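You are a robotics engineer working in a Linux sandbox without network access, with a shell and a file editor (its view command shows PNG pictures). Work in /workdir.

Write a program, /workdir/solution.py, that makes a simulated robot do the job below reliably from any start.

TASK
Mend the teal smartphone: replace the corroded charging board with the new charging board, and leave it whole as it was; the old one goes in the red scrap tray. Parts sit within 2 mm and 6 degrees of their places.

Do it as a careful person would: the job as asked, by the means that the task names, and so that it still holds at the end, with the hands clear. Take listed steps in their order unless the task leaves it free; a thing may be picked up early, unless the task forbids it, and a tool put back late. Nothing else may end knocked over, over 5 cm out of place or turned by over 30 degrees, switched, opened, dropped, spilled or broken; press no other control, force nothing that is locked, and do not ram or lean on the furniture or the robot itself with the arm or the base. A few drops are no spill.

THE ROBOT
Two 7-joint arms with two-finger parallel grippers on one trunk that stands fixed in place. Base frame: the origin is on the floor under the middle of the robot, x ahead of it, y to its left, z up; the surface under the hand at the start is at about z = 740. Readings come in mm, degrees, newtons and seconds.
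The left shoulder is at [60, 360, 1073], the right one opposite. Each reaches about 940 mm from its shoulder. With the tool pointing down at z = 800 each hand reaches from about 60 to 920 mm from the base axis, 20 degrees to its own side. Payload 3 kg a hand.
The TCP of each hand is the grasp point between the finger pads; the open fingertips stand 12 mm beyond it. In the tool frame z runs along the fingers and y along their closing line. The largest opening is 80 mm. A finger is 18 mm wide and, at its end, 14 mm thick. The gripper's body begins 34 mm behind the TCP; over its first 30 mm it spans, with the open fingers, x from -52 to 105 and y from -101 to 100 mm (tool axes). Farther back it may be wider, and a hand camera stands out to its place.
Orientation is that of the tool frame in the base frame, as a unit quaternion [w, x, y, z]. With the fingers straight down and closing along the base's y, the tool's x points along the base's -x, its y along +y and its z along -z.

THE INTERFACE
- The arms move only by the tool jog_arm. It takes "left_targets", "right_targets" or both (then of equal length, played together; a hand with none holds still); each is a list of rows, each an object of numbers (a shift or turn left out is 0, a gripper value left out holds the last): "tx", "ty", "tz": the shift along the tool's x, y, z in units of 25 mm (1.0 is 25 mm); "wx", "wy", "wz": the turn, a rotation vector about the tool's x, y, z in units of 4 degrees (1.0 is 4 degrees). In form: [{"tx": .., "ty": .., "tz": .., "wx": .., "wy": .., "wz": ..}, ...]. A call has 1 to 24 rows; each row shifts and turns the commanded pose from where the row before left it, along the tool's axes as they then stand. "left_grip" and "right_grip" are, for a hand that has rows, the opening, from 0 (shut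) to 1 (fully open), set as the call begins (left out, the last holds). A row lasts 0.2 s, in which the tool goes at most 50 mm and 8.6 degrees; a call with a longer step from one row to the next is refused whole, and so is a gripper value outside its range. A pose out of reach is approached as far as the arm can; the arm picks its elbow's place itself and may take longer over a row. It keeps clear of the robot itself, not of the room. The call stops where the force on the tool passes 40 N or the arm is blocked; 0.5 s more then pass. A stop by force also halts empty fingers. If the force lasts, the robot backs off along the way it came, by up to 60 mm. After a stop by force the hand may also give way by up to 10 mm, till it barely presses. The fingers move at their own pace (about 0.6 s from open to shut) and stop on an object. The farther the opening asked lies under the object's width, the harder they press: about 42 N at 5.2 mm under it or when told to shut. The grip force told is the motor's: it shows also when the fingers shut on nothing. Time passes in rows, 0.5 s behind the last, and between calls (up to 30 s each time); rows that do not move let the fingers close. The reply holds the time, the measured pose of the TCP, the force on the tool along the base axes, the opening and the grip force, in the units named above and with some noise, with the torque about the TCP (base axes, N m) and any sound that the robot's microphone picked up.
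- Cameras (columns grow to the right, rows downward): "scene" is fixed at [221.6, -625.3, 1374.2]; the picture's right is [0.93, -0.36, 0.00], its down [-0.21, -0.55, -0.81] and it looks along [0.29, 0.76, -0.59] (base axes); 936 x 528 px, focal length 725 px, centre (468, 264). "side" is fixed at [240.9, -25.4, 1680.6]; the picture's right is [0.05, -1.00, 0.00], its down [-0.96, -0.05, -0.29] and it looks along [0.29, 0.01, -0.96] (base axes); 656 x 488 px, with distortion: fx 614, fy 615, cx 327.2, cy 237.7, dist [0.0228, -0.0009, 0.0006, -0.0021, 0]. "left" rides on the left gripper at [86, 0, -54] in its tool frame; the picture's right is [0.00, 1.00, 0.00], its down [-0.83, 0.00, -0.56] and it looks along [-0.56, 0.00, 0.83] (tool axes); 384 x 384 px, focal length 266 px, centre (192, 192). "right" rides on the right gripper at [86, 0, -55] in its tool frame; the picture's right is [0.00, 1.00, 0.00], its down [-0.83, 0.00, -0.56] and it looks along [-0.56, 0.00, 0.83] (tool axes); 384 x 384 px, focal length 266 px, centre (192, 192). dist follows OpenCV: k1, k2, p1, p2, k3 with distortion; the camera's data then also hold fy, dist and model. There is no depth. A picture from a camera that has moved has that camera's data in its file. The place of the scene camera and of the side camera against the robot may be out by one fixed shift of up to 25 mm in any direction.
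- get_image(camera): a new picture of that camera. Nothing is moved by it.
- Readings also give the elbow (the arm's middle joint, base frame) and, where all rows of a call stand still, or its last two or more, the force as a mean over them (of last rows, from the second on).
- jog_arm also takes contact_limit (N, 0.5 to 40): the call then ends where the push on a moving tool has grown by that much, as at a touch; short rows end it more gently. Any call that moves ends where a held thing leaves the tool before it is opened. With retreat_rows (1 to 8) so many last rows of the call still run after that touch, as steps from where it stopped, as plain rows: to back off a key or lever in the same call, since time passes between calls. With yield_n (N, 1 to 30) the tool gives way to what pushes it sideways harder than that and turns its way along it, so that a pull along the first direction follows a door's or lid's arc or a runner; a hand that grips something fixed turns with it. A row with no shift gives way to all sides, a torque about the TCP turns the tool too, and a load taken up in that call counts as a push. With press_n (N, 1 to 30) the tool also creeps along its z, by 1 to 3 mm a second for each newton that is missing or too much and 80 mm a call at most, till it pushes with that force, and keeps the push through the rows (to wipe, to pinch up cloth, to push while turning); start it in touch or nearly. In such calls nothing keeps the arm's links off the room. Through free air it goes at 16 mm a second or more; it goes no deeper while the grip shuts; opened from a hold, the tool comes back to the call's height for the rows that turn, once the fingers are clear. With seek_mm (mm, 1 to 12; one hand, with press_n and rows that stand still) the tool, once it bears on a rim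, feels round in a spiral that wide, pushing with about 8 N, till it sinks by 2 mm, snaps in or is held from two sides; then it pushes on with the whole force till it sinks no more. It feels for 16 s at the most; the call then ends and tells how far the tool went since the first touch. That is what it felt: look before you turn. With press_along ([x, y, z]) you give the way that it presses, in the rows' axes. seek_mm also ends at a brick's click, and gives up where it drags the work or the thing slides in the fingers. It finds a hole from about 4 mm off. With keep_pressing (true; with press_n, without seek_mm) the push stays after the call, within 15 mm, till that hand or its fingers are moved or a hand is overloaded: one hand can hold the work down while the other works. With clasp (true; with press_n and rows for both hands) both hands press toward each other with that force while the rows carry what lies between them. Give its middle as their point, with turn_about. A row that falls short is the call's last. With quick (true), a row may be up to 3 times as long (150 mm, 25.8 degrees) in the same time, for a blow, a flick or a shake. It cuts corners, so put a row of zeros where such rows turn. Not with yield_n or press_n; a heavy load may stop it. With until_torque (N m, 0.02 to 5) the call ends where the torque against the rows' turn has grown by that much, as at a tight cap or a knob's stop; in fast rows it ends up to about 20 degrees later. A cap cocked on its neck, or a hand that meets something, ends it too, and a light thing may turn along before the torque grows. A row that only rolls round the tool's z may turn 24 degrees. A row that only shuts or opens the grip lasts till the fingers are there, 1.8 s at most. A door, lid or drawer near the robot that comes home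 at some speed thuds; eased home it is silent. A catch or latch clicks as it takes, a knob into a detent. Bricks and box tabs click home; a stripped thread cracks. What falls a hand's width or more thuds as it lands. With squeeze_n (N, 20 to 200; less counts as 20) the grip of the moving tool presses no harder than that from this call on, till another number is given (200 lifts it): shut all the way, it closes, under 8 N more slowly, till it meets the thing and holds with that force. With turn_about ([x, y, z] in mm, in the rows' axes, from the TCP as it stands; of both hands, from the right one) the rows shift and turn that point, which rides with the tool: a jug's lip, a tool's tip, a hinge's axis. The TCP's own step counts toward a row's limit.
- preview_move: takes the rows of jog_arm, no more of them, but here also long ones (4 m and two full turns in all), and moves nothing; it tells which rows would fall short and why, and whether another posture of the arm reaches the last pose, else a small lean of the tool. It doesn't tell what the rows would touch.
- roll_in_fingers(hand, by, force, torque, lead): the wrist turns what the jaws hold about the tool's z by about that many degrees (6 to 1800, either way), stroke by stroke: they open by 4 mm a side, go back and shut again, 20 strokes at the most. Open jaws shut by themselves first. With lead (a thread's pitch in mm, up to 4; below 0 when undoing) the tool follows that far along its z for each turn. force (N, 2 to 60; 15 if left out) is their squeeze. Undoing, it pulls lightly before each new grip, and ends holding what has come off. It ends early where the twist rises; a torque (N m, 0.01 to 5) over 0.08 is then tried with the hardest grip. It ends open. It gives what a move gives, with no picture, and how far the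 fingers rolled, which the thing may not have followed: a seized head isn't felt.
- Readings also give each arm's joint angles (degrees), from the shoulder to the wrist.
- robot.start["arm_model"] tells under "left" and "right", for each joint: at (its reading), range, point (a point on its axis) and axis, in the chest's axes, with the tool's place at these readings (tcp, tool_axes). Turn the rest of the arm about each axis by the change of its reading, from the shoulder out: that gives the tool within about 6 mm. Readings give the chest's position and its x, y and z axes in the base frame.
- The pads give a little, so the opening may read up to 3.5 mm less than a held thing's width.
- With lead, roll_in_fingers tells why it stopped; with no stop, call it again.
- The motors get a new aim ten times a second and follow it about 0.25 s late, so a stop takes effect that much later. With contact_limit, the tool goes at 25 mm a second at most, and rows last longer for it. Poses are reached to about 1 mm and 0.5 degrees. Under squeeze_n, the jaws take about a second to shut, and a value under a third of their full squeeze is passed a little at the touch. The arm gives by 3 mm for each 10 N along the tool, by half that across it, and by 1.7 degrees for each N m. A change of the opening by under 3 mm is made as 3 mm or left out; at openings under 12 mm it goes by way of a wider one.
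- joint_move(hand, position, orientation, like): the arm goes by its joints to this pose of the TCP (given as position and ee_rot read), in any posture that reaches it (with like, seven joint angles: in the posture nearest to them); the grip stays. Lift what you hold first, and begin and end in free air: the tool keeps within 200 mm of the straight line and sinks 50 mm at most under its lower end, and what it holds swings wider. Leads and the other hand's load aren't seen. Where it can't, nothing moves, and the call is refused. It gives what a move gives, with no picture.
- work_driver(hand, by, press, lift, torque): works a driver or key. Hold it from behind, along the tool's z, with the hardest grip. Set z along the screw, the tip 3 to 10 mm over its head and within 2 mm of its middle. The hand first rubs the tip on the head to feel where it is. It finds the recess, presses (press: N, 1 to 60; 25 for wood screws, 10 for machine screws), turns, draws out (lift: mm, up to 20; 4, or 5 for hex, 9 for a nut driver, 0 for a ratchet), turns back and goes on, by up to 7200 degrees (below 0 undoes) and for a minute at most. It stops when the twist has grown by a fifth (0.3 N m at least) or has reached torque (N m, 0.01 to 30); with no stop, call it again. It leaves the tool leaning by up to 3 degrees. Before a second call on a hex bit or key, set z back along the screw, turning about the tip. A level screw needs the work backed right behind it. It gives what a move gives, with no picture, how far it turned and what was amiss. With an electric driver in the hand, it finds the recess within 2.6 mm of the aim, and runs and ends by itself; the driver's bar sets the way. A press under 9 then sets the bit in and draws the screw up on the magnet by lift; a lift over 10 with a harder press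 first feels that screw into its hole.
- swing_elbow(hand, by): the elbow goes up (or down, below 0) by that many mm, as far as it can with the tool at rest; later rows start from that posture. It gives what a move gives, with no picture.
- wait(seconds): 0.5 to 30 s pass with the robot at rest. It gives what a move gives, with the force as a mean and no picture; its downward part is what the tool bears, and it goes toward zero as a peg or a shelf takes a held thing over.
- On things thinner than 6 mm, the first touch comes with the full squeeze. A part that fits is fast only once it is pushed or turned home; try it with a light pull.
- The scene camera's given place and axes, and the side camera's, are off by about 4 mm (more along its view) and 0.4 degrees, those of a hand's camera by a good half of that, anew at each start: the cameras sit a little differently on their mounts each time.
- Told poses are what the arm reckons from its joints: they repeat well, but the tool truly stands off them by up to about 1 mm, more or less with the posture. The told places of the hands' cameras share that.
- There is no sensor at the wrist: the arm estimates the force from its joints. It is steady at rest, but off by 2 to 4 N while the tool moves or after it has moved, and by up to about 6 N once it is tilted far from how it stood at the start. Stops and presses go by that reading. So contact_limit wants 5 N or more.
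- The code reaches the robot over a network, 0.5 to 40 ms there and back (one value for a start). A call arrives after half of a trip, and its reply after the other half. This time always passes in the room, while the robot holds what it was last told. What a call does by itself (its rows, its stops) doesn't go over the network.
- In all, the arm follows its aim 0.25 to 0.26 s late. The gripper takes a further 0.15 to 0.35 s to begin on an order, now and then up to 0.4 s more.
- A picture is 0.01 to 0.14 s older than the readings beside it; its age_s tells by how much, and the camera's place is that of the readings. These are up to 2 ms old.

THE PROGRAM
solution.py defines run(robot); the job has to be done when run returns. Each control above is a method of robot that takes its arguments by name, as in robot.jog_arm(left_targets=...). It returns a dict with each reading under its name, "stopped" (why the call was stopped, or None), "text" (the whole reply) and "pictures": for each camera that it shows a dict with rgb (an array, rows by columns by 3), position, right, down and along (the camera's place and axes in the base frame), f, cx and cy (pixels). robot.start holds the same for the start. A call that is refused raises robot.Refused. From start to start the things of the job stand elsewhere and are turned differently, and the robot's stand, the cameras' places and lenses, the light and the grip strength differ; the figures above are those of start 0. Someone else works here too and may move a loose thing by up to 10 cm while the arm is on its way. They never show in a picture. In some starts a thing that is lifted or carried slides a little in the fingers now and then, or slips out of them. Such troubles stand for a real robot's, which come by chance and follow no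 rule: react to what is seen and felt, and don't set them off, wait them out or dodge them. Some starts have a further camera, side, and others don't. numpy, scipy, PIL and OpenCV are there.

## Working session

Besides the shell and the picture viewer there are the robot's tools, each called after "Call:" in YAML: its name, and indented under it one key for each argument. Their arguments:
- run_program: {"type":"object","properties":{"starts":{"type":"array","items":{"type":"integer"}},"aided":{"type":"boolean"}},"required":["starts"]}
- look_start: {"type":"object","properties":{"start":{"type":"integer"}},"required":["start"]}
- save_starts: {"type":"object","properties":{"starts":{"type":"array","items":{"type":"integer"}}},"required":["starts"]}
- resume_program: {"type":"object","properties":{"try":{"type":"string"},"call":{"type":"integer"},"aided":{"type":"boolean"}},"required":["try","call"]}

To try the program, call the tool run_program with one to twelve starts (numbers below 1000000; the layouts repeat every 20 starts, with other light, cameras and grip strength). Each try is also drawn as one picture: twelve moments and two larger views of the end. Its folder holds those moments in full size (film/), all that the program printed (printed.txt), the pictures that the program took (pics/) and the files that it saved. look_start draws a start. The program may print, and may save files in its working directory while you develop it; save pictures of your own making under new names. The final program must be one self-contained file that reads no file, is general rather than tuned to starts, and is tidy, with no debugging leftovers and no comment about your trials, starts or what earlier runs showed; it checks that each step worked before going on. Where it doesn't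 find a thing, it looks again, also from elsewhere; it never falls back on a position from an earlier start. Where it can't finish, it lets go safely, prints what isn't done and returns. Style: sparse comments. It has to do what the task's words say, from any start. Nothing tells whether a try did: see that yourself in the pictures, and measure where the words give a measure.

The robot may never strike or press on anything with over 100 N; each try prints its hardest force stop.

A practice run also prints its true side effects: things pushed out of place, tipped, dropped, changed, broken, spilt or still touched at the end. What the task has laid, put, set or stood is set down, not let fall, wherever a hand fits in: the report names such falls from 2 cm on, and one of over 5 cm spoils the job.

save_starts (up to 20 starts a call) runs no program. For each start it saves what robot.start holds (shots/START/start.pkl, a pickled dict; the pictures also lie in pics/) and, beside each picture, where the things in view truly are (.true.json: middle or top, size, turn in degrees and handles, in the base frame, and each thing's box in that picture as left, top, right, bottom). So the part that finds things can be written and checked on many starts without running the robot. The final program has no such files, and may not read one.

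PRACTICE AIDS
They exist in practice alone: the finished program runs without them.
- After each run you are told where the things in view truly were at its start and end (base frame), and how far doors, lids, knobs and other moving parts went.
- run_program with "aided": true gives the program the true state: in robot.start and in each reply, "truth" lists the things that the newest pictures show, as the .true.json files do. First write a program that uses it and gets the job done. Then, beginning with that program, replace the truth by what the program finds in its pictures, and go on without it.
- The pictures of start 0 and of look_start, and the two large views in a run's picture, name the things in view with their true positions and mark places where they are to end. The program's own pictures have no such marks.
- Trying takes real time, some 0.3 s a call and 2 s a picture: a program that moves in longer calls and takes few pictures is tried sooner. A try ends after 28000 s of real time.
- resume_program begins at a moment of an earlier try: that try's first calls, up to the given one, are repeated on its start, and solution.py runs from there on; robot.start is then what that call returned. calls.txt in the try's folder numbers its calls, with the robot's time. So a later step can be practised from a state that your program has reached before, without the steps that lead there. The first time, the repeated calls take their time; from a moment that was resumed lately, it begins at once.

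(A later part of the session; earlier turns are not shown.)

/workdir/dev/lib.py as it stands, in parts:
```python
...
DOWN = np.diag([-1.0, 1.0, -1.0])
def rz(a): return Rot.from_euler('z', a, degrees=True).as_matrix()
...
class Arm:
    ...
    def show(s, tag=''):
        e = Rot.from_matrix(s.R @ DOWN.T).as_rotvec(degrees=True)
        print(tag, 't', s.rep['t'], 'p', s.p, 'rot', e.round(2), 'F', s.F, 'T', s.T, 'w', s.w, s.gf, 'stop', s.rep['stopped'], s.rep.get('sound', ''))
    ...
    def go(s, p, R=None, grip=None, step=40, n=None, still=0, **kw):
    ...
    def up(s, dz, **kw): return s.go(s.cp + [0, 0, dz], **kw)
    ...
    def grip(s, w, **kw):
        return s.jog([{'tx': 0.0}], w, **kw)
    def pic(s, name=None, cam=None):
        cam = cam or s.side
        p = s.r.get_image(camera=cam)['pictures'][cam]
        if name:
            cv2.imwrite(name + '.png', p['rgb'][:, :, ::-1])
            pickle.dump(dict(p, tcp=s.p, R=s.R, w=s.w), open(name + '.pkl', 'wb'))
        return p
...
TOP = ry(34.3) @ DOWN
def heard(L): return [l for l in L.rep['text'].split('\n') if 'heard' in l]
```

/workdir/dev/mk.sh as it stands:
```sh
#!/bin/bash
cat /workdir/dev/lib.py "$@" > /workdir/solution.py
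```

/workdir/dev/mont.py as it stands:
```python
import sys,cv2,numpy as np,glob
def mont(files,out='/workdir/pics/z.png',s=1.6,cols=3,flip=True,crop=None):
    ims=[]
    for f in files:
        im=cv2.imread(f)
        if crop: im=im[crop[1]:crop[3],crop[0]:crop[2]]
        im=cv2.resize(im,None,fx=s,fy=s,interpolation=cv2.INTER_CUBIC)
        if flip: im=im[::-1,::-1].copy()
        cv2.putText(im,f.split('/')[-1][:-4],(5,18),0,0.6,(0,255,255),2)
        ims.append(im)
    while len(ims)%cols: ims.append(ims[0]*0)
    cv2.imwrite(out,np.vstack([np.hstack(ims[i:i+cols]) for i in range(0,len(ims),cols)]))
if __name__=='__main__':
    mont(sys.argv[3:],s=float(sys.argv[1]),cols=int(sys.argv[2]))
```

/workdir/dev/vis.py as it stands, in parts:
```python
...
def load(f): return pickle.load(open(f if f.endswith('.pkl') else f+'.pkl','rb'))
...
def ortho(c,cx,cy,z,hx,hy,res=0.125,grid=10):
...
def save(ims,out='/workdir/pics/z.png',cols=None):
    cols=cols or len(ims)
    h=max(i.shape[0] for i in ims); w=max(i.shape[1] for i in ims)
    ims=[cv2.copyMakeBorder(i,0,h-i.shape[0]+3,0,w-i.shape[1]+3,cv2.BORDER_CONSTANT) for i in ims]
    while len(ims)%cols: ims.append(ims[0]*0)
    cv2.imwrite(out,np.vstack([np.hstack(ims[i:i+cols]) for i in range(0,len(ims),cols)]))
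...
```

View /workdir/pics/z.png

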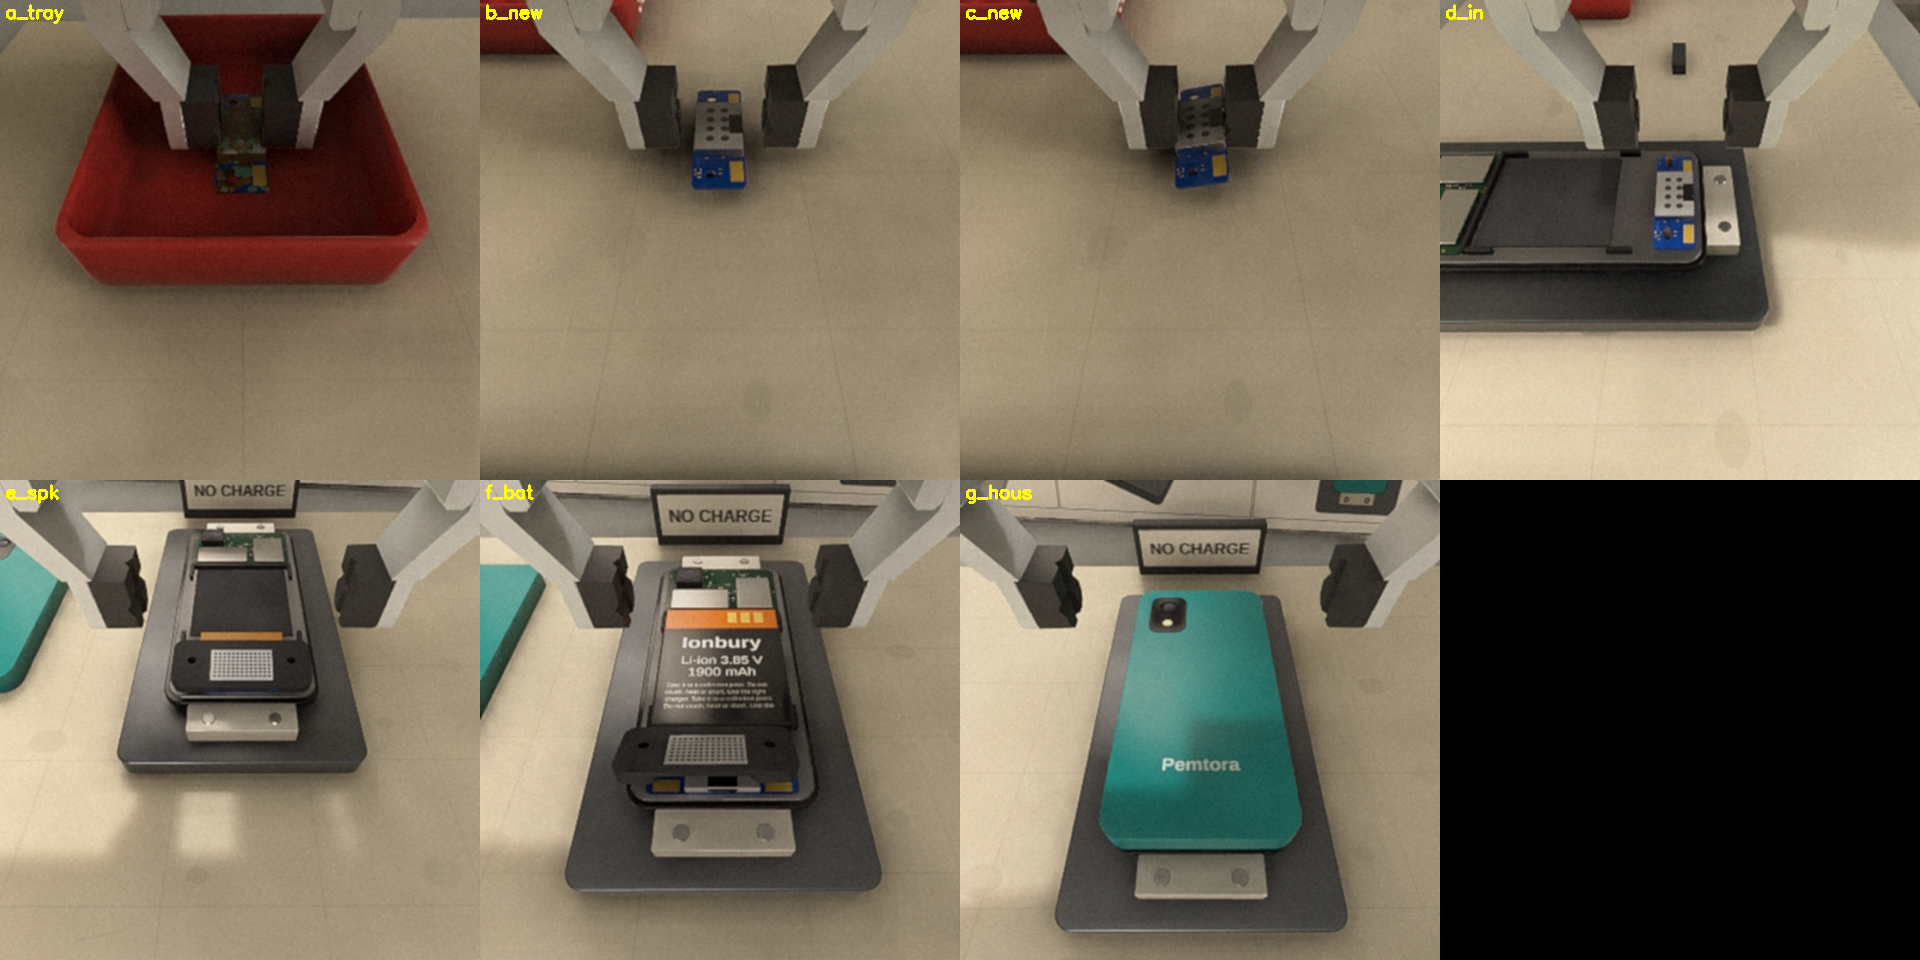

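```bash
cd /workdir/dev;  python3 -c "
import cv2,pickle,numpy as np
from vis import save
ims=[]
for s in [0,3,7,13]:
    d=pickle.load(open(f'../shots/{s}/start.pkl','rb'))
    for h in ['left']:
        im=d['pictures'][h]['rgb'][250:384,:128,::-1]
        im=cv2.resize(im,None,fx=6,fy=6,interpolation=cv2.INTER_CUBIC)
        im=(255*(im/255.)**0.7).astype(np.uint8)
        for u in range(0,128,10):
            cv2.putText(im,str(u),(u*6-6,12),0,0.4,(0,255,255))
            for v in range(250,384,10):
                cv2.circle(im,(u*6,(v-250)*6),1,(0,255,255),-1)
                if u==0: cv2.putText(im,str(v),(3,(v-250)*6+4),0,0.4,(0,255,255))
        ims.append(im)
save(ims,cols=2)
"
```

```text
(no output)
```

View /workdir/pics/z.png

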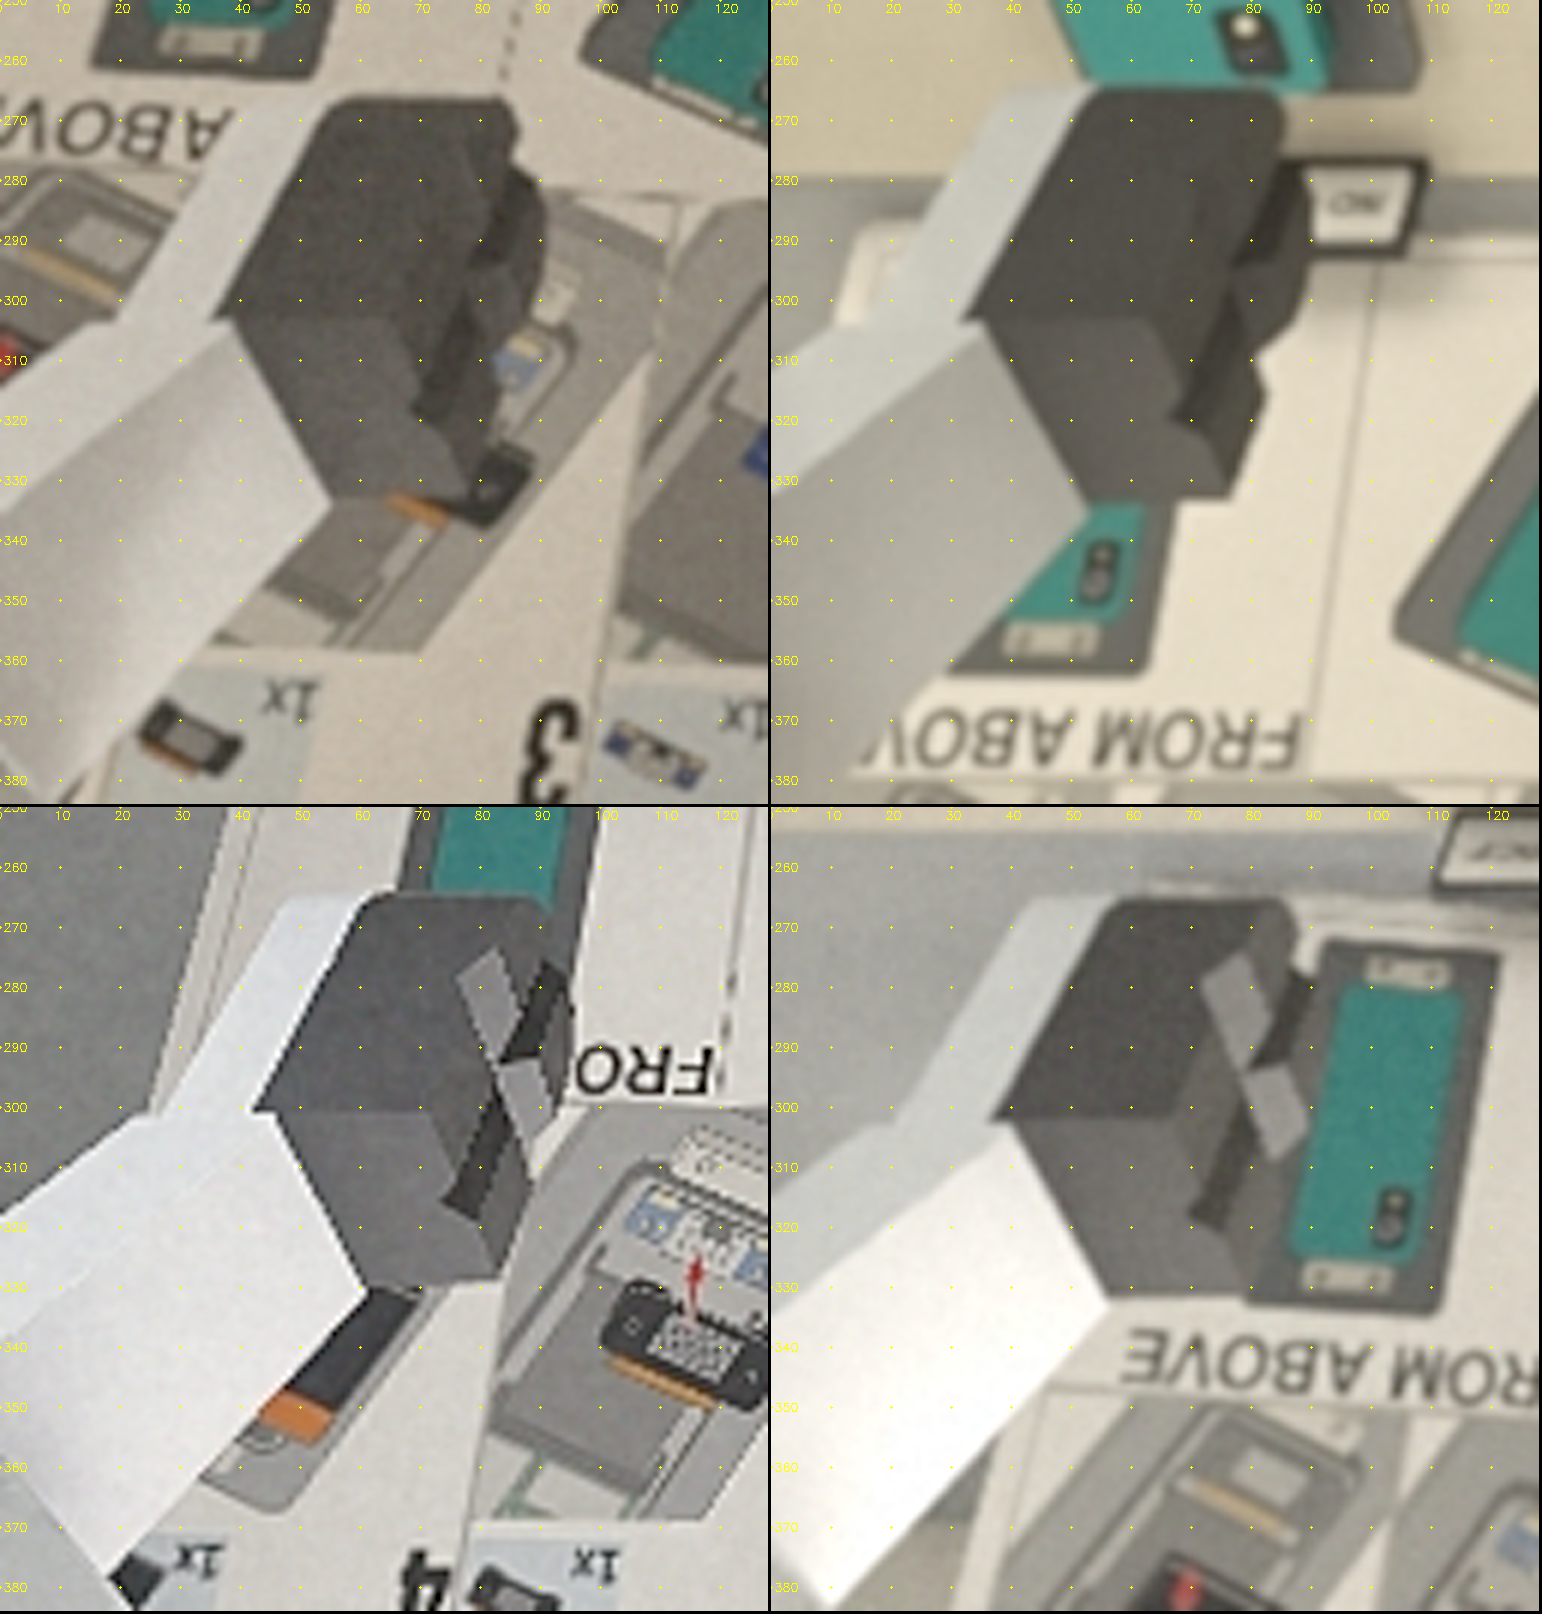

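```bash
cd /workdir; cat > dev/e9.py <<'EOF'

def run(robot):
    L = Arm(robot, 'left'); Rr = Arm(robot, 'right')
    Rr.go([400, -450, 1060]); L.take(Rr.rep)
    o = [t for t in robot.start['truth'] if 'clamped' in t['name']][0]['centre']
    o = np.array([o[0], o[1], 0.]); print(o)
    S = rz(-90) @ DOWN
    def at(name, p, R=DOWN, **kw):
        L.go(o + p, R, **kw); L.pic(name)
    def take(name, x, y, z, w, R=DOWN):
        at(name + '_over', [x, y, z + 22], R, grip=w)
        L.go(o + [x, y, z], n=3); L.grip(0); L.pic(name + '_grip'); L.show(name)
        L.up(9, n=4); print(heard(L)); L.pic(name + '_hover'); L.up(10)
    def put(name, x, y, z, w, R=DOWN):
        at(name + '_mat', [x, y, 796], R)
        L.go(o + [x, y, z + 4]); L.up(-8, n=6, contact_limit=5); L.show('put'); L.grip(w); L.up(24); L.pic(name + '_laid'); L.go(o + [x, y, 800])
    L.go([*(o[:2] + [-30, 135]), L.cp[2]], DOWN)
    at('fin80', [-30, 135, 830])
    at('fin30', [-30, 135, 830], grip=30, still=2)
    at('closed_far', [0, 0, 850], grip=80)
    at('closed_top', [30, 0, 840], TOP)
    at('closed_side', [-20, 0, 820], S)
    take('housing', 0, 0, 777.8, 76); put('housing', 10, 130, 760, 76)
    at('open_top', [20, 0, 815], TOP)
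    take('battery', -9, 0, 778.3, 56); put('battery', 10, 235, 765.5, 56)
    at('battery_top', [50, 235, 800], TOP)
    take('speaker', -49, 0, 778.3, 60); put('speaker', -104, 235, 766.3, 60)
    at('speaker_top', [-60, 235, 795], TOP)
    at('old_top', [0, 0, 810], TOP)
    take('old', -50.6, 0, 778, 26, S); put('old', -115, 135, 766, 26, S)
    at('bare_top', [0, 0, 810], TOP)
    at('new_top', [-10, -135, 805], TOP)
    take('new', -50, -135, 765.6, 26, S)
    L.go(o + [-50, -135, 796])
    at('new_in', [-50.6, 0, 796], S); at('new_in2', [-50.6, 0, 786], S)
EOF
dev/mk.sh dev/e9.py
```

```text
(no output)
```

Call:
run_program:
  starts: [0,3,4,7,13,14]
  aided: true

```text
start 0: the program ran to its end; ended at 88 s after 101 calls; force stops 0; side effects: mend port is still touched; picture: runs/010_start0/film.png
truly, at the start (base frame, mm): new charging board middle [480.0, -95.0, 755.0], turned -90.0 degrees; teal housing middle [530.0, 40.0, 768.0], turned -90.0 degrees; mend scrap top [555.0, -205.0, 750.0], turned -90.0 degrees; red scrap tray middle [555.0, -205.0, 756.0], turned -90.0 degrees; clamped smartphone middle [530.0, 40.0, 758.0], turned -90.0 degrees; cream job board middle [500.0, 40.0, 759.0], turned -90.0 degrees; smartphone leaflet middle [813.0, 42.0, 873.0], turned -96.0 degrees
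truly, at the end (base frame, mm): new charging board middle [478.0, 40.0, 777.0], turned -90.0 degrees; teal housing middle [541.0, 162.0, 751.0], turned -90.0 degrees; mend scrap top [555.0, -205.0, 750.0], turned -90.0 degrees; cream job board middle [500.0, 40.0, 759.0], turned -90.0 degrees; clamped smartphone middle [530.0, 40.0, 758.0], turned -90.0 degrees; red scrap tray middle [555.0, -205.0, 756.0], turned -90.0 degrees; smartphone leaflet middle [813.0, 42.0, 873.0], turned -96.0 degrees
[530.  40.   0.]
housing t 19.0 p [530.1  40.3 778. ] rot [-0.11  0.11 -0.11] F [-0.7  2.4  1.7] T [ 0.04 -0.24  0.01] w 59.0 41.5 stop None 
['heard: pop']
put t 24.7 p [540.7 169.9 760.3] rot [ 0.    0.   -0.11] F [-1.1 -0.8  1.7] T [ 0.18 -0.12  0.04] w 59.0 41.5 stop stopped in row 6 (left hand): the force on the tool changed by as much as was asked; the commanded pose now lies on the row's line, as far along as the tool got 
battery t 33.2 p [520.5  39.9 778. ] rot [ 0.23 -0.11 -0.11] F [1.2 0.  0.4] T [ 0.1   0.02 -0.04] w 44.7 41.3 stop None 
[]
put t 39.3 p [540.5 274.9 764.9] rot [ 0.23 -0.11 -0.11] F [ 0.3 -1.   3.7] T [ 0.22 -0.02  0.01] w 44.7 41.8 stop stopped in row 6 (left hand): the force on the tool changed by as much as was asked; the commanded pose now lies on the row's line, as far along as the tool got 
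speaker t 48.0 p [481.3  40.2 778.7] rot [-0.11 -0.11 -0.23] F [ 1.8 -0.8  1.5] T [ 0.15  0.19 -0.08] w 48.9 41.9 stop None 
['heard: pop']
put t 53.9 p [426.  275.3 770.5] rot [ 0.11  0.   -0.34] F [ 1.1 -0.3  3. ] T [0.12 0.13 0.03] w 0.0 32.0 stop stopped in row 3 (left hand): the force on the tool changed by as much as was asked; the commanded pose now lies on the row's line, as far along as the tool got 
old t 65.6 p [479.4  39.6 778.3] rot [  0.38  -0.   -90.4 ] F [1.4 0.7 4.2] T [0.12 0.02 0.12] w 12.7 41.9 stop None 
[]
put t 71.2 p [415.1 175.  766. ] rot [  0.25  -0.   -90.49] F [-0.4  0.1  2. ] T [ 0.11 -0.11  0.02] w 12.7 41.5 stop stopped in row 5 (left hand): the force on the tool changed by as much as was asked; the commanded pose now lies on the row's line, as far along as the tool got 
new t 83.7 p [478.4 -95.5 766.1] rot [ -0.13   0.13 -90.16] F [-0.8  0.2  0.3] T [-0.01 -0.21 -0.02] w 13.4 41.6 stop None 
[]

start 3: the program ran to its end; ended at 95 s after 101 calls; force stops 0; side effects: mend port is still touched; picture: runs/010_start3/film.png
truly, at the start (base frame, mm): new charging board middle [580.0, -45.0, 755.0], turned -90.0 degrees; teal housing middle [630.0, 90.0, 768.0], turned -90.0 degrees; mend scrap top [601.0, -140.0, 750.0], turned -109.0 degrees; red scrap tray middle [601.0, -140.0, 756.0], turned -109.0 degrees; cream job board middle [600.0, 90.0, 759.0], turned -90.0 degrees; clamped smartphone middle [630.0, 90.0, 758.0], turned -90.0 degrees
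truly, at the end (base frame, mm): new charging board middle [579.0, 90.0, 776.0], turned -90.0 degrees; black battery pack middle [641.0, 324.0, 755.0], turned -90.0 degrees; black speaker unit middle [530.0, 325.0, 756.0], turned -90.0 degrees; teal housing middle [640.0, 219.0, 751.0], turned -90.0 degrees; corroded charging board middle [515.0, 225.0, 755.0], turned -90.0 degrees; mend scrap top [601.0, -140.0, 750.0], turned -109.0 degrees; cream job board middle [600.0, 90.0, 759.0], turned -90.0 degrees; clamped smartphone middle [630.0, 90.0, 758.0], turned -90.0 degrees; red scrap tray middle [601.0, -140.0, 756.0], turned -109.0 degrees; smartphone leaflet middle [886.0, 157.0, 873.0], turned -91.0 degrees
[630.  90.   0.]
housing t 20.5 p [629.4  91.  776.8] rot [ 0.23 -0.11 -0.11] F [-2.2  3.5  2.1] T [ 0.2  -0.22  0.09] w 59.4 29.8 stop None 
['heard: pop']
put t 26.2 p [639.7 219.4 759. ] rot [ 0.23 -0.11 -0.11] F [-0.3 -0.9  1.7] T [ 0.18 -0.17 -0.05] w 59.4 30.0 stop stopped in row 5 (left hand): the force on the tool changed by as much as was asked; the commanded pose now lies on the row's line, as far along as the tool got 
battery t 35.0 p [620.7  89.7 778.6] rot [-0.11  0.   -0.11] F [-1.6  2.1  1.7] T [ 0.27 -0.18  0.13] w 44.9 29.8 stop None 
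[]
put t 41.2 p [640.1 324.2 765.6] rot [-0.11 -0.11  0.  ] F [ 0.1 -0.8  1.1] T [ 0.17 -0.17  0.11] w 44.9 30.1 stop stopped in row 5 (left hand): the force on the tool changed by as much as was asked; the commanded pose now lies on the row's line, as far along as the tool got 
speaker t 53.3 p [580.7  90.2 779.1] rot [0.11 0.   0.11] F [-1.8  2.8  2.4] T [ 0.24 -0.1   0.03] w 49.0 30.1 stop None 
['heard: pop']
put t 60.0 p [525.4 324.8 766.7] rot [0.11 0.   0.11] F [ 0.3 -1.1  3.5] T [ 0.2  -0.06 -0.02] w 49.0 30.2 stop stopped in row 6 (left hand): the force on the tool changed by as much as was asked; the commanded pose now lies on the row's line, as far along as the tool got 
old t 71.6 p [579.5  89.2 778.1] rot [  0.13  -0.25 -90.08] F [-0.3  0.3  2. ] T [ 0.06 -0.01  0.1 ] w 12.9 29.8 stop None 
[]
put t 77.4 p [514.9 224.8 766. ] rot [  0.13  -0.25 -90.16] F [ 0.3 -0.2  2.4] T [ 0.07 -0.14  0.1 ] w 12.9 29.7 stop stopped in row 5 (left hand): the force on the tool changed by as much as was asked; the commanded pose now lies on the row's line, as far along as the tool got 
new t 89.9 p [579.2 -45.7 766.4] rot [ -0.    -0.   -90.16] F [ 0.  -0.2  1.9] T [ 0.38 -0.03  0.1 ] w 12.8 29.7 stop None 
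[]

start 4: the program ran to its end; ended at 91 s after 101 calls; force stops 0; side effects: mend port is still touched; picture: runs/010_start4/film.png
truly, at the start (base frame, mm): new charging board middle [430.0, 55.0, 755.0], turned -90.0 degrees; teal housing middle [480.0, 190.0, 768.0], turned -90.0 degrees; mend scrap top [511.0, 4.0, 750.0], turned 8.0 degrees; red scrap tray middle [511.0, 4.0, 756.0], turned 8.0 degrees; smartphone leaflet middle [732.0, 75.0, 873.0], turned -92.0 degrees; clamped smartphone middle [480.0, 190.0, 758.0], turned -90.0 degrees; cream job board middle [450.0, 190.0, 759.0], turned -90.0 degrees
truly, at the end (base frame, mm): new charging board middle [431.0, 190.0, 776.0], turned -90.0 degrees; black battery pack middle [490.0, 426.0, 755.0], turned -90.0 degrees; black speaker unit middle [379.0, 425.0, 756.0], turned -90.0 degrees; teal housing middle [489.0, 321.0, 751.0], turned -90.0 degrees; corroded charging board middle [366.0, 326.0, 755.0], turned -90.0 degrees; mend scrap top [511.0, 4.0, 750.0], turned 8.0 degrees; cream job board middle [450.0, 190.0, 759.0], turned -90.0 degrees; clamped smartphone middle [480.0, 190.0, 758.0], turned -90.0 degrees; red scrap tray middle [511.0, 4.0, 756.0], turned 8.0 degrees; smartphone leaflet middle [732.0, 75.0, 873.0], turned -92.0 degrees
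[480. 190.   0.]
housing t 19.1 p [479.9 189.7 777.3] rot [0.11 0.23 0.11] F [-2.1  0.3 -0.6] T [ 0.08 -0.24  0.04] w 59.2 38.0 stop None 
[]
put t 24.8 p [489.6 320.  759.9] rot [0.   0.23 0.11] F [-2.   0.2  1. ] T [ 0.06 -0.31 -0.03] w 59.2 37.5 stop stopped in row 5 (left hand): the force on the tool changed by as much as was asked; the commanded pose now lies on the row's line, as far along as the tool got 
battery t 33.0 p [470.6 190.  778.2] rot [-0.11  0.11  0.  ] F [-2.1  0.6 -0.7] T [-0.18 -0.28  0.02] w 44.9 38.7 stop None 
[]
put t 38.9 p [490.2 425.2 767.8] rot [-0.11  0.11  0.  ] F [-1.1  0.5  0.1] T [ 0.04 -0.14 -0.03] w 44.9 38.6 stop stopped in row 4 (left hand): the force on the tool changed by as much as was asked; the commanded pose now lies on the row's line, as far along as the tool got 
speaker t 47.9 p [431.1 189.7 778.4] rot [-0.11  0.   -0.11] F [-2.3  0.7  0.4] T [-0.07 -0.25  0.06] w 48.9 37.4 stop None 
['heard: pop']
put t 54.4 p [375.8 424.5 766. ] rot [-0.11  0.   -0.11] F [-2.1  0.8  1.9] T [ 0.06 -0.11 -0.15] w 48.9 37.9 stop stopped in row 6 (left hand): the force on the tool changed by as much as was asked; the commanded pose now lies on the row's line, as far along as the tool got 
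old t 67.6 p [429.2 189.5 778.3] rot [ -0.    -0.   -90.08] F [-2.2 -0.4  1. ] T [ 0.34 -0.26  0.  ] w 12.8 38.0 stop None 
[]
put t 73.5 p [365.4 325.5 766.1] rot [ -0.    -0.13 -90.08] F [-1.2  0.8  0.4] T [-0.02 -0.13  0.12] w 12.8 38.4 stop stopped in row 5 (left hand): the force on the tool changed by as much as was asked; the commanded pose now lies on the row's line, as far along as the tool got 
new t 86.0 p [429.8  54.5 766.3] rot [  0.13   0.25 -90.08] F [-0.7  0.2  1.1] T [ 0.02 -0.1  -0.01] w 13.5 38.2 stop None 
[]

start 7: the program ran to its end; ended at 95 s after 101 calls; force stops 0; side effects: mend port is still touched; picture: runs/010_start7/film.png
truly, at the start (base frame, mm): new charging board middle [530.0, 5.0, 755.0], turned -90.0 degrees; teal housing middle [580.0, 140.0, 768.0], turned -90.0 degrees; mend scrap top [615.0, 8.0, 750.0], turned 20.0 degrees; clamped smartphone middle [580.0, 140.0, 758.0], turned -90.0 degrees; cream job board middle [550.0, 140.0, 759.0], turned -90.0 degrees; red scrap tray middle [615.0, 8.0, 756.0], turned 20.0 degrees; smartphone leaflet middle [832.0, 219.0, 873.0], turned -92.0 degrees
truly, at the end (base frame, mm): new charging board middle [529.0, 141.0, 775.0], turned -90.0 degrees; black speaker unit middle [480.0, 375.0, 756.0], turned -90.0 degrees; teal housing middle [590.0, 269.0, 751.0], turned -90.0 degrees; corroded charging board middle [466.0, 274.0, 755.0], turned -91.0 degrees; mend scrap top [615.0, 8.0, 750.0], turned 20.0 degrees; cream job board middle [550.0, 140.0, 759.0], turned -90.0 degrees; clamped smartphone middle [580.0, 139.0, 758.0], turned -90.0 degrees; red scrap tray middle [615.0, 8.0, 756.0], turned 20.0 degrees; smartphone leaflet middle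 [832.0, 219.0, 873.0], turned -92.0 degrees
[580. 140.   0.]
housing t 18.8 p [580.2 140.2 777.7] rot [ 0.11 -0.23  0.11] F [1.3 2.7 4. ] T [-0.13  0.05  0.04] w 59.2 43.3 stop None 
['heard: pop']
put t 26.2 p [590.3 269.2 760.1] rot [ 0.11 -0.34  0.11] F [ 2.3 -1.1  4.4] T [-0.04  0.18  0.11] w 59.2 43.6 stop stopped in row 6 (left hand): the force on the tool changed by as much as was asked; the commanded pose now lies on the row's line, as far along as the tool got 
battery t 35.0 p [571.  139.5 778.2] rot [ 0.    0.   -0.34] F [1.4 0.5 2.1] T [-0.05  0.19 -0.02] w 44.7 43.5 stop None 
[]
put t 41.2 p [591.4 374.8 764.8] rot [ 0.   -0.11  0.11] F [ 1.2 -1.6  3.6] T [0.04 0.12 0.15] w 44.7 44.2 stop stopped in row 6 (left hand): the force on the tool changed by as much as was asked; the commanded pose now lies on the row's line, as far along as the tool got 
speaker t 52.2 p [531.5 139.3 779.1] rot [0.34 0.   0.  ] F [ 0.8 -0.9  2.7] T [-0.02  0.1   0.1 ] w 48.9 43.6 stop None 
['heard: pop']
put t 58.3 p [476.6 374.9 767.2] rot [ 0.   -0.11 -0.23] F [ 1.8 -1.1  4.3] T [0.06 0.31 0.14] w 48.9 44.3 stop stopped in row 4 (left hand): the force on the tool changed by as much as was asked; the commanded pose now lies on the row's line, as far along as the tool got 
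old t 70.1 p [529.4 139.2 778.3] rot [  0.13  -0.13 -90.16] F [ 2.  -2.4  2.9] T [ 0.07  0.18 -0.08] w 12.7 44.3 stop None 
[]
put t 76.4 p [466.4 273.7 766.2] rot [  0.13  -0.13 -90.16] F [ 0.5 -1.3  2.6] T [ 0.   -0.01  0.12] w 12.7 44.3 stop stopped in row 4 (left hand): the force on the tool changed by as much as was asked; the commanded pose now lies on the row's line, as far along as the tool got 
new t 89.7 p [530.    4.7 766.4] rot [  0.38  -0.13 -90.4 ] F [ 1.2 -1.3  2.2] T [0.04 0.09 0.05] w 12.7 43.4 stop None 
[]

start 13: the program ran to its end; ended at 96 s after 101 calls; force stops 0; side effects: mend port is still touched; picture: runs/010_start13/film.png
truly, at the start (base frame, mm): new charging board middle [630.0, 55.0, 755.0], turned -90.0 degrees; teal housing middle [680.0, 190.0, 768.0], turned -90.0 degrees; mend scrap top [705.0, -55.0, 750.0], turned -90.0 degrees; cream job board middle [650.0, 190.0, 759.0], turned -90.0 degrees; clamped smartphone middle [680.0, 190.0, 758.0], turned -90.0 degrees; red scrap tray middle [705.0, -55.0, 756.0], turned -90.0 degrees
truly, at the end (base frame, mm): new charging board middle [630.0, 190.0, 775.0], turned -90.0 degrees; teal housing middle [691.0, 312.0, 751.0], turned -90.0 degrees; corroded charging board middle [566.0, 324.0, 755.0], turned -90.0 degrees; mend scrap top [705.0, -55.0, 750.0], turned -90.0 degrees; cream job board middle [650.0, 190.0, 759.0], turned -90.0 degrees; clamped smartphone middle [680.0, 189.0, 758.0], turned -90.0 degrees; red scrap tray middle [705.0, -55.0, 756.0], turned -90.0 degrees; smartphone leaflet middle [956.0, 245.0, 873.0], turned -97.0 degrees
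[680. 190.   0.]
housing t 20.2 p [679.7 189.4 778.1] rot [-0.11  0.   -0.11] F [-0.1  2.7  0.8] T [-0.09  0.09  0.1 ] w 58.9 41.8 stop None 
['heard: pop']
put t 26.6 p [690.6 319.6 760.6] rot [-0.11  0.   -0.11] F [1.7 0.3 2. ] T [0.11 0.23 0.04] w 58.9 42.0 stop stopped in row 5 (left hand): the force on the tool changed by as much as was asked; the commanded pose now lies on the row's line, as far along as the tool got 
battery t 36.6 p [671.5 189.  779. ] rot [0. 0. 0.] F [ 3.9 -1.9 -1. ] T [0.24 0.14 0.09] w 44.7 41.9 stop None 
[]
put t 42.5 p [690.7 424.7 768.7] rot [0. 0. 0.] F [ 4.  -0.6  0.4] T [0.03 0.45 0.09] w 44.7 42.0 stop stopped in row 4 (left hand): the force on the tool changed by as much as was asked; the commanded pose now lies on the row's line, as far along as the tool got 
speaker t 51.7 p [631.9 189.2 777.7] rot [ 0.   -0.11 -0.23] F [ 2.1 -1.2  1. ] T [ 0.2   0.   -0.04] w 48.9 42.0 stop None 
['heard: pop']
put t 57.7 p [576.2 424.8 767.1] rot [ 0.   -0.11 -0.23] F [ 1.6  0.1 -1.9] T [0.02 0.14 0.03] w 48.9 42.3 stop stopped in row 4 (left hand): the force on the tool changed by as much as was asked; the commanded pose now lies on the row's line, as far along as the tool got 
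old t 70.8 p [630.  189.8 778.6] rot [  0.38  -0.   -90.  ] F [1.4 2.1 0.9] T [ 0.15  0.31 -0.03] w 12.8 41.7 stop None 
[]
put t 78.2 p [566.  325.2 766.6] rot [ -0.13  -0.13 -90.  ] F [ 1.2 -0.8  0.9] T [0.11 0.05 0.08] w 12.8 41.9 stop stopped in row 5 (left hand): the force on the tool changed by as much as was asked; the commanded pose now lies on the row's line, as far along as the tool got 
new t 90.9 p [629.7  54.5 766.6] rot [  0.    -0.13 -89.92] F [ 2.4  0.7 -0.3] T [-0.07  0.02 -0.02] w 13.3 41.8 stop None 
[]

start 14: the program ran to its end; ended at 95 s after 101 calls; force stops 2, the hardest at 40 N; side effects: mend frame was pushed out of place; picture: runs/010_start14/film.png
truly, at the start (base frame, mm): new charging board middle [630.0, -95.0, 755.0], turned -90.0 degrees; teal housing middle [680.0, 40.0, 768.0], turned -90.0 degrees; mend scrap top [714.0, -120.0, 750.0], turned -76.0 degrees; red scrap tray middle [714.0, -120.0, 756.0], turned -76.0 degrees; cream job board middle [650.0, 40.0, 759.0], turned -90.0 degrees; clamped smartphone middle [680.0, 40.0, 758.0], turned -90.0 degrees
truly, at the end (base frame, mm): new charging board middle [630.0, -95.0, 755.0], turned -90.0 degrees; teal housing middle [691.0, 169.0, 768.0], turned -90.0 degrees; mend scrap top [714.0, -120.0, 750.0], turned -76.0 degrees; cream job board middle [650.0, 40.0, 759.0], turned -90.0 degrees; clamped smartphone middle [691.0, 169.0, 758.0], turned -90.0 degrees; red scrap tray middle [714.0, -120.0, 756.0], turned -76.0 degrees; smartphone leaflet middle [952.0, -38.0, 873.0], turned -97.0 degrees
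[680.  40.   0.]
housing t 19.9 p [680.3  40.7 776. ] rot [-0.11 -8.38  0.11] F [0.6 0.1 1.6] T [-0.08 -0.17  0.04] w 59.9 39.2 stop None 
[]
put t 26.2 p [691.7 169.1 774.7] rot [ 0.11 -8.02  0.11] F [  0.9   0.6 -10.5] T [-0.12  0.06 -0.02] w 59.9 39.0 stop stopped in row 3 (left hand): the force on the tool changed by as much as was asked; the commanded pose now lies on the row's line, as far along as the tool got 
battery t 35.7 p [672.3  40.  775. ] rot [-0.11 -8.26  0.23] F [ 1.5 -0.3  1. ] T [0.06 0.12 0.12] w 0.0 30.2 stop None 
[]
put t 41.9 p [692.  274.8 765.5] rot [-0.11 -8.26  0.23] F [0.5 0.4 1.3] T [-0.08  0.01 -0.01] w 0.0 30.0 stop stopped in row 6 (left hand): the force on the tool changed by as much as was asked; the commanded pose now lies on the row's line, as far along as the tool got 
speaker t 51.0 p [632.7  39.7 770.1] rot [-0.11 -8.14  0.11] F [0.3 0.5 1.1] T [-0.16 -0.01 -0.01] w 0.0 30.4 stop None 
[]
put t 57.2 p [576.7 275.  766.6] rot [-0.11 -7.8   0.11] F [-0.1  1.7  2.2] T [-0.07  0.02 -0.01] w 0.0 0.0 stop stopped in row 3 (left hand): the force on the tool changed by as much as was asked; the commanded pose now lies on the row's line, as far along as the tool got 
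old t 68.9 p [629.1  39.8 785.7] rot [  6.24  -6.5  -89.92] F [ 1.7 -0.1  1.1] T [-0.04  0.23  0.03] w 0.0 26.9 stop None 
[]
put t 75.3 p [566.6 174.5 766.2] rot [  6.24  -6.5  -89.92] F [1.  0.7 3. ] T [0.05 0.16 0.05] w 0.0 26.5 stop stopped in row 4 (left hand): the force on the tool changed by as much as was asked; the commanded pose now lies on the row's line, as far along as the tool got 
new t 89.7 p [635.  -23.9 777.9] rot [  6.37  -6.62 -89.91] F [0.6 1.6 1.7] T [-0.18  0.13  0.1 ] w 0.0 30.2 stop None 
[]
```

```bash
ls /workdir/runs
```

```text
002_start0
003_start0
004_start0
005_start0
006_start0
007_start0
008_start0
009_start0
010_start0
010_start13
010_start14
010_start3
010_start4
010_start7
```

```bash
cd /workdir; r=runs/010_start0; q=runs/010_start13; python3 dev/mont.py 1.0 5 $r/{housing_laid,battery_mat,battery_laid,speaker_hover,speaker_mat,speaker_laid,speaker_top,old_top,old_mat,old_laid}.png $q/{housing_mat,housing_laid,battery_mat,battery_laid,speaker_mat,old_mat,old_laid,new_grip,new_hover,new_in2}.png; cat $r/calls.txt | sed -n 45,60p
```

```text
45 40.9 s get_image
46 41.6 s jog_arm
47 43.2 s jog_arm
48 43.2 s get_image
49 45.1 s jog_arm
50 45.1 s get_image
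51 46.2 s jog_arm
52 48.0 s jog_arm
53 48.0 s get_image
54 49.4 s jog_arm
55 49.4 s get_image
56 50.1 s jog_arm
57 52.1 s jog_arm
58 52.1 s get_image
59 52.8 s jog_arm
60 53.9 s jog_arm
```

View /workdir/pics/z.png

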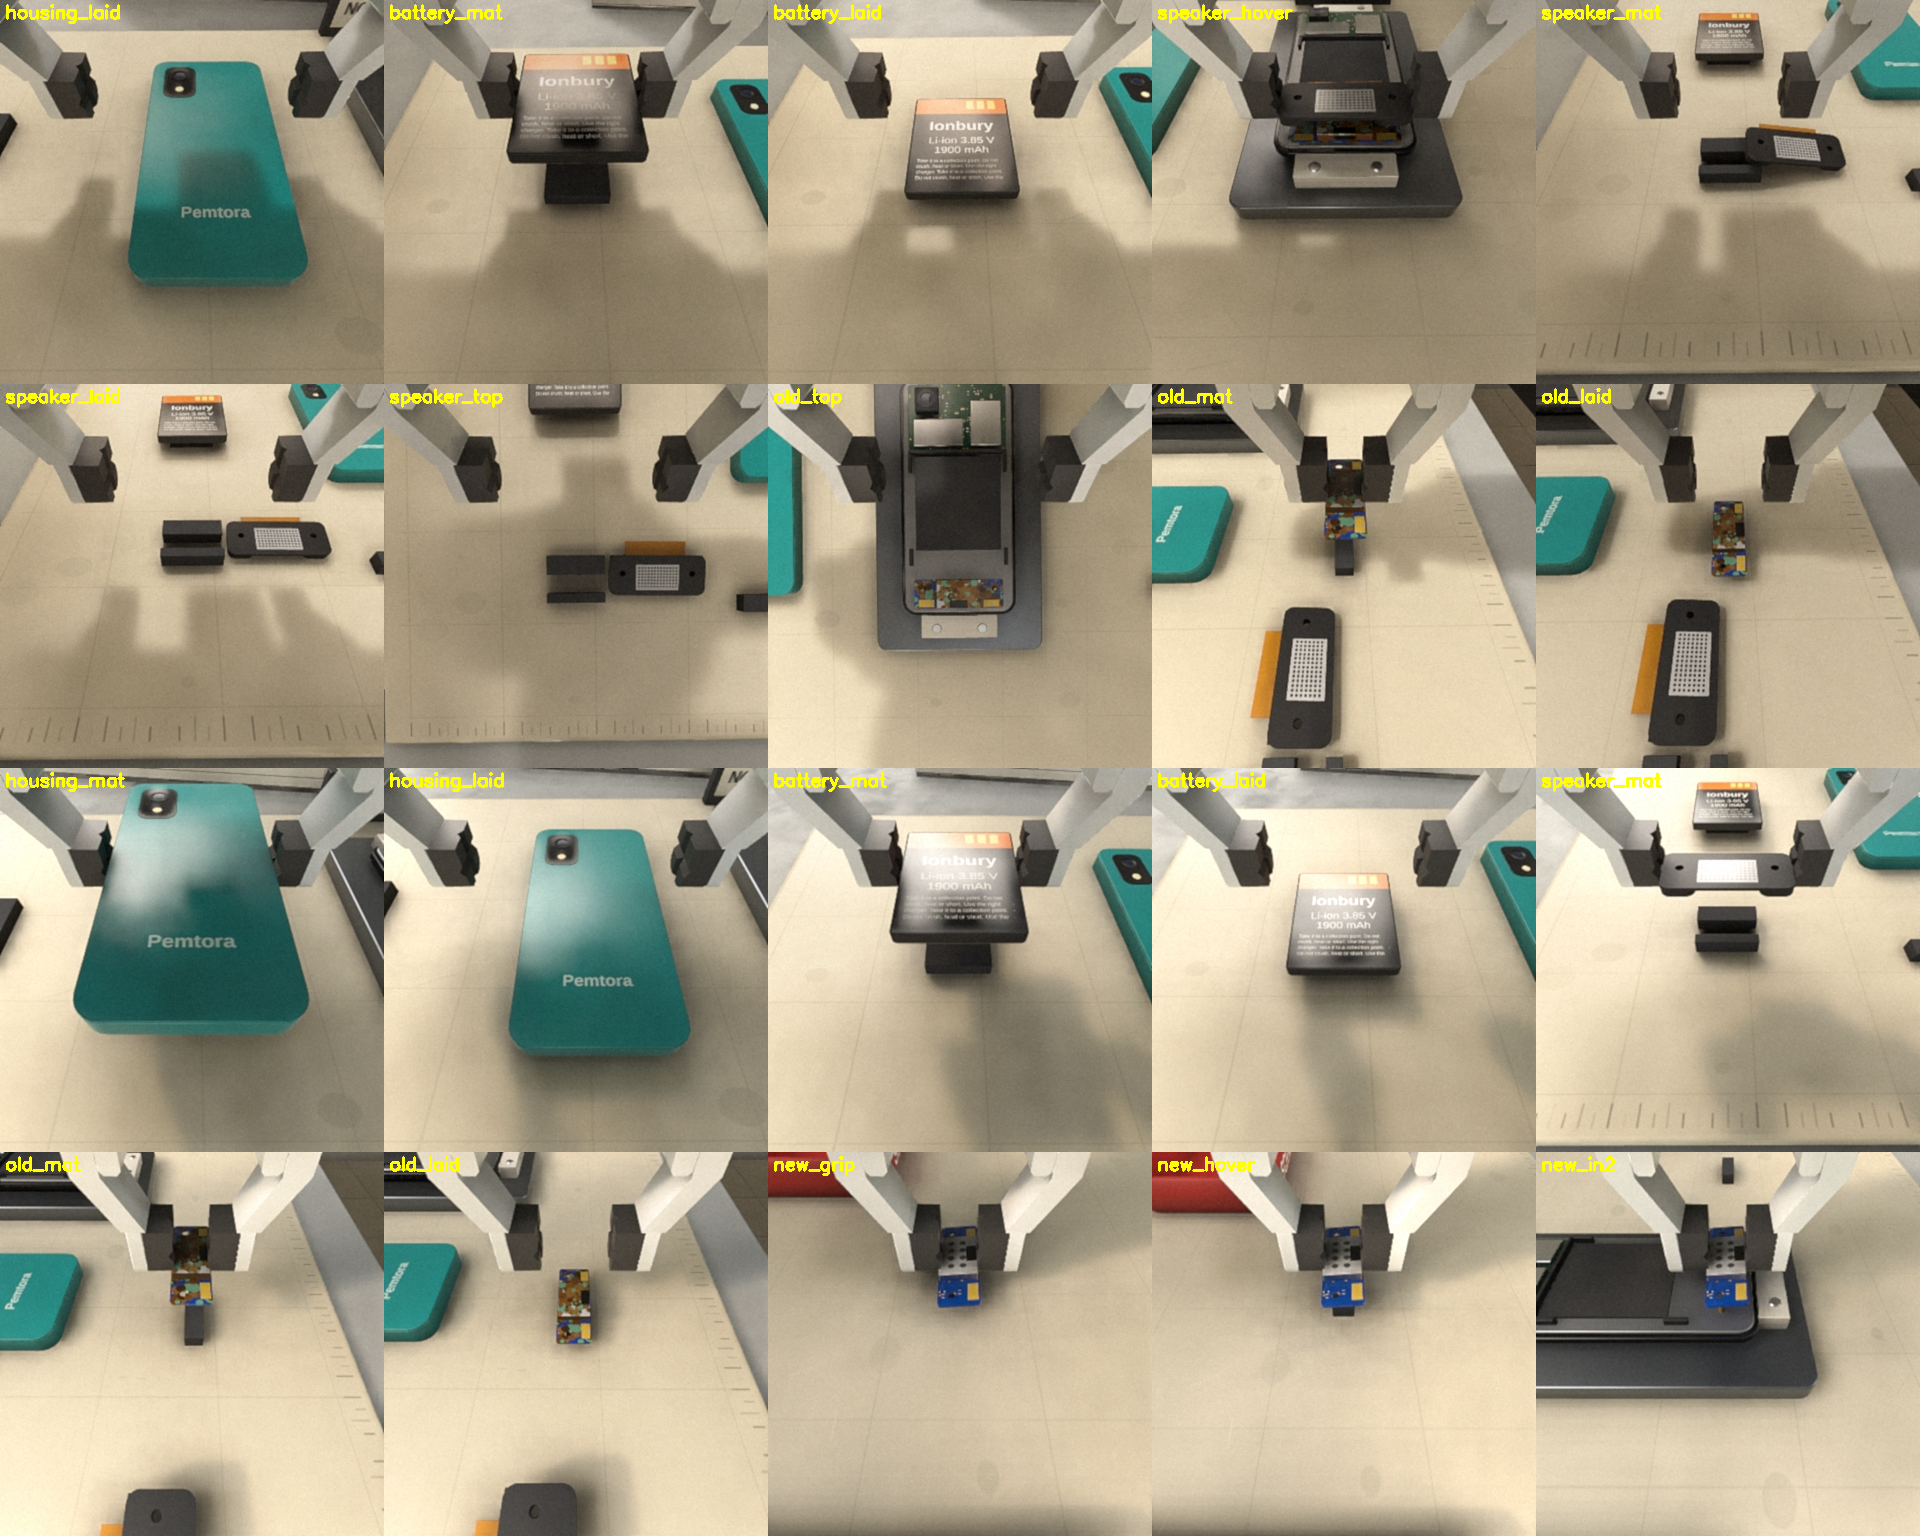

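```bash
cd /workdir/dev;  python3 -c "
from vis import *
r='../runs/010_start7/'
a=load(r+'bare_top'); b=load(r+'closed_top'); c=load(r+'speaker_top'); d=load(r+'new_top'); e=load(r+'battery_top')
save([ortho(b,580,140,773,70,40,0.14),ortho(a,560,140,764,70,50,0.14),np.vstack([ortho(c,480,375,759,18,30,0.11,5),ortho(d,530,5,755,12,30,0.11,5),ortho(e,590,375,758,33,30,0.11,5)])],'/workdir/pics/z2.png')"
```

```text
(no output)
```

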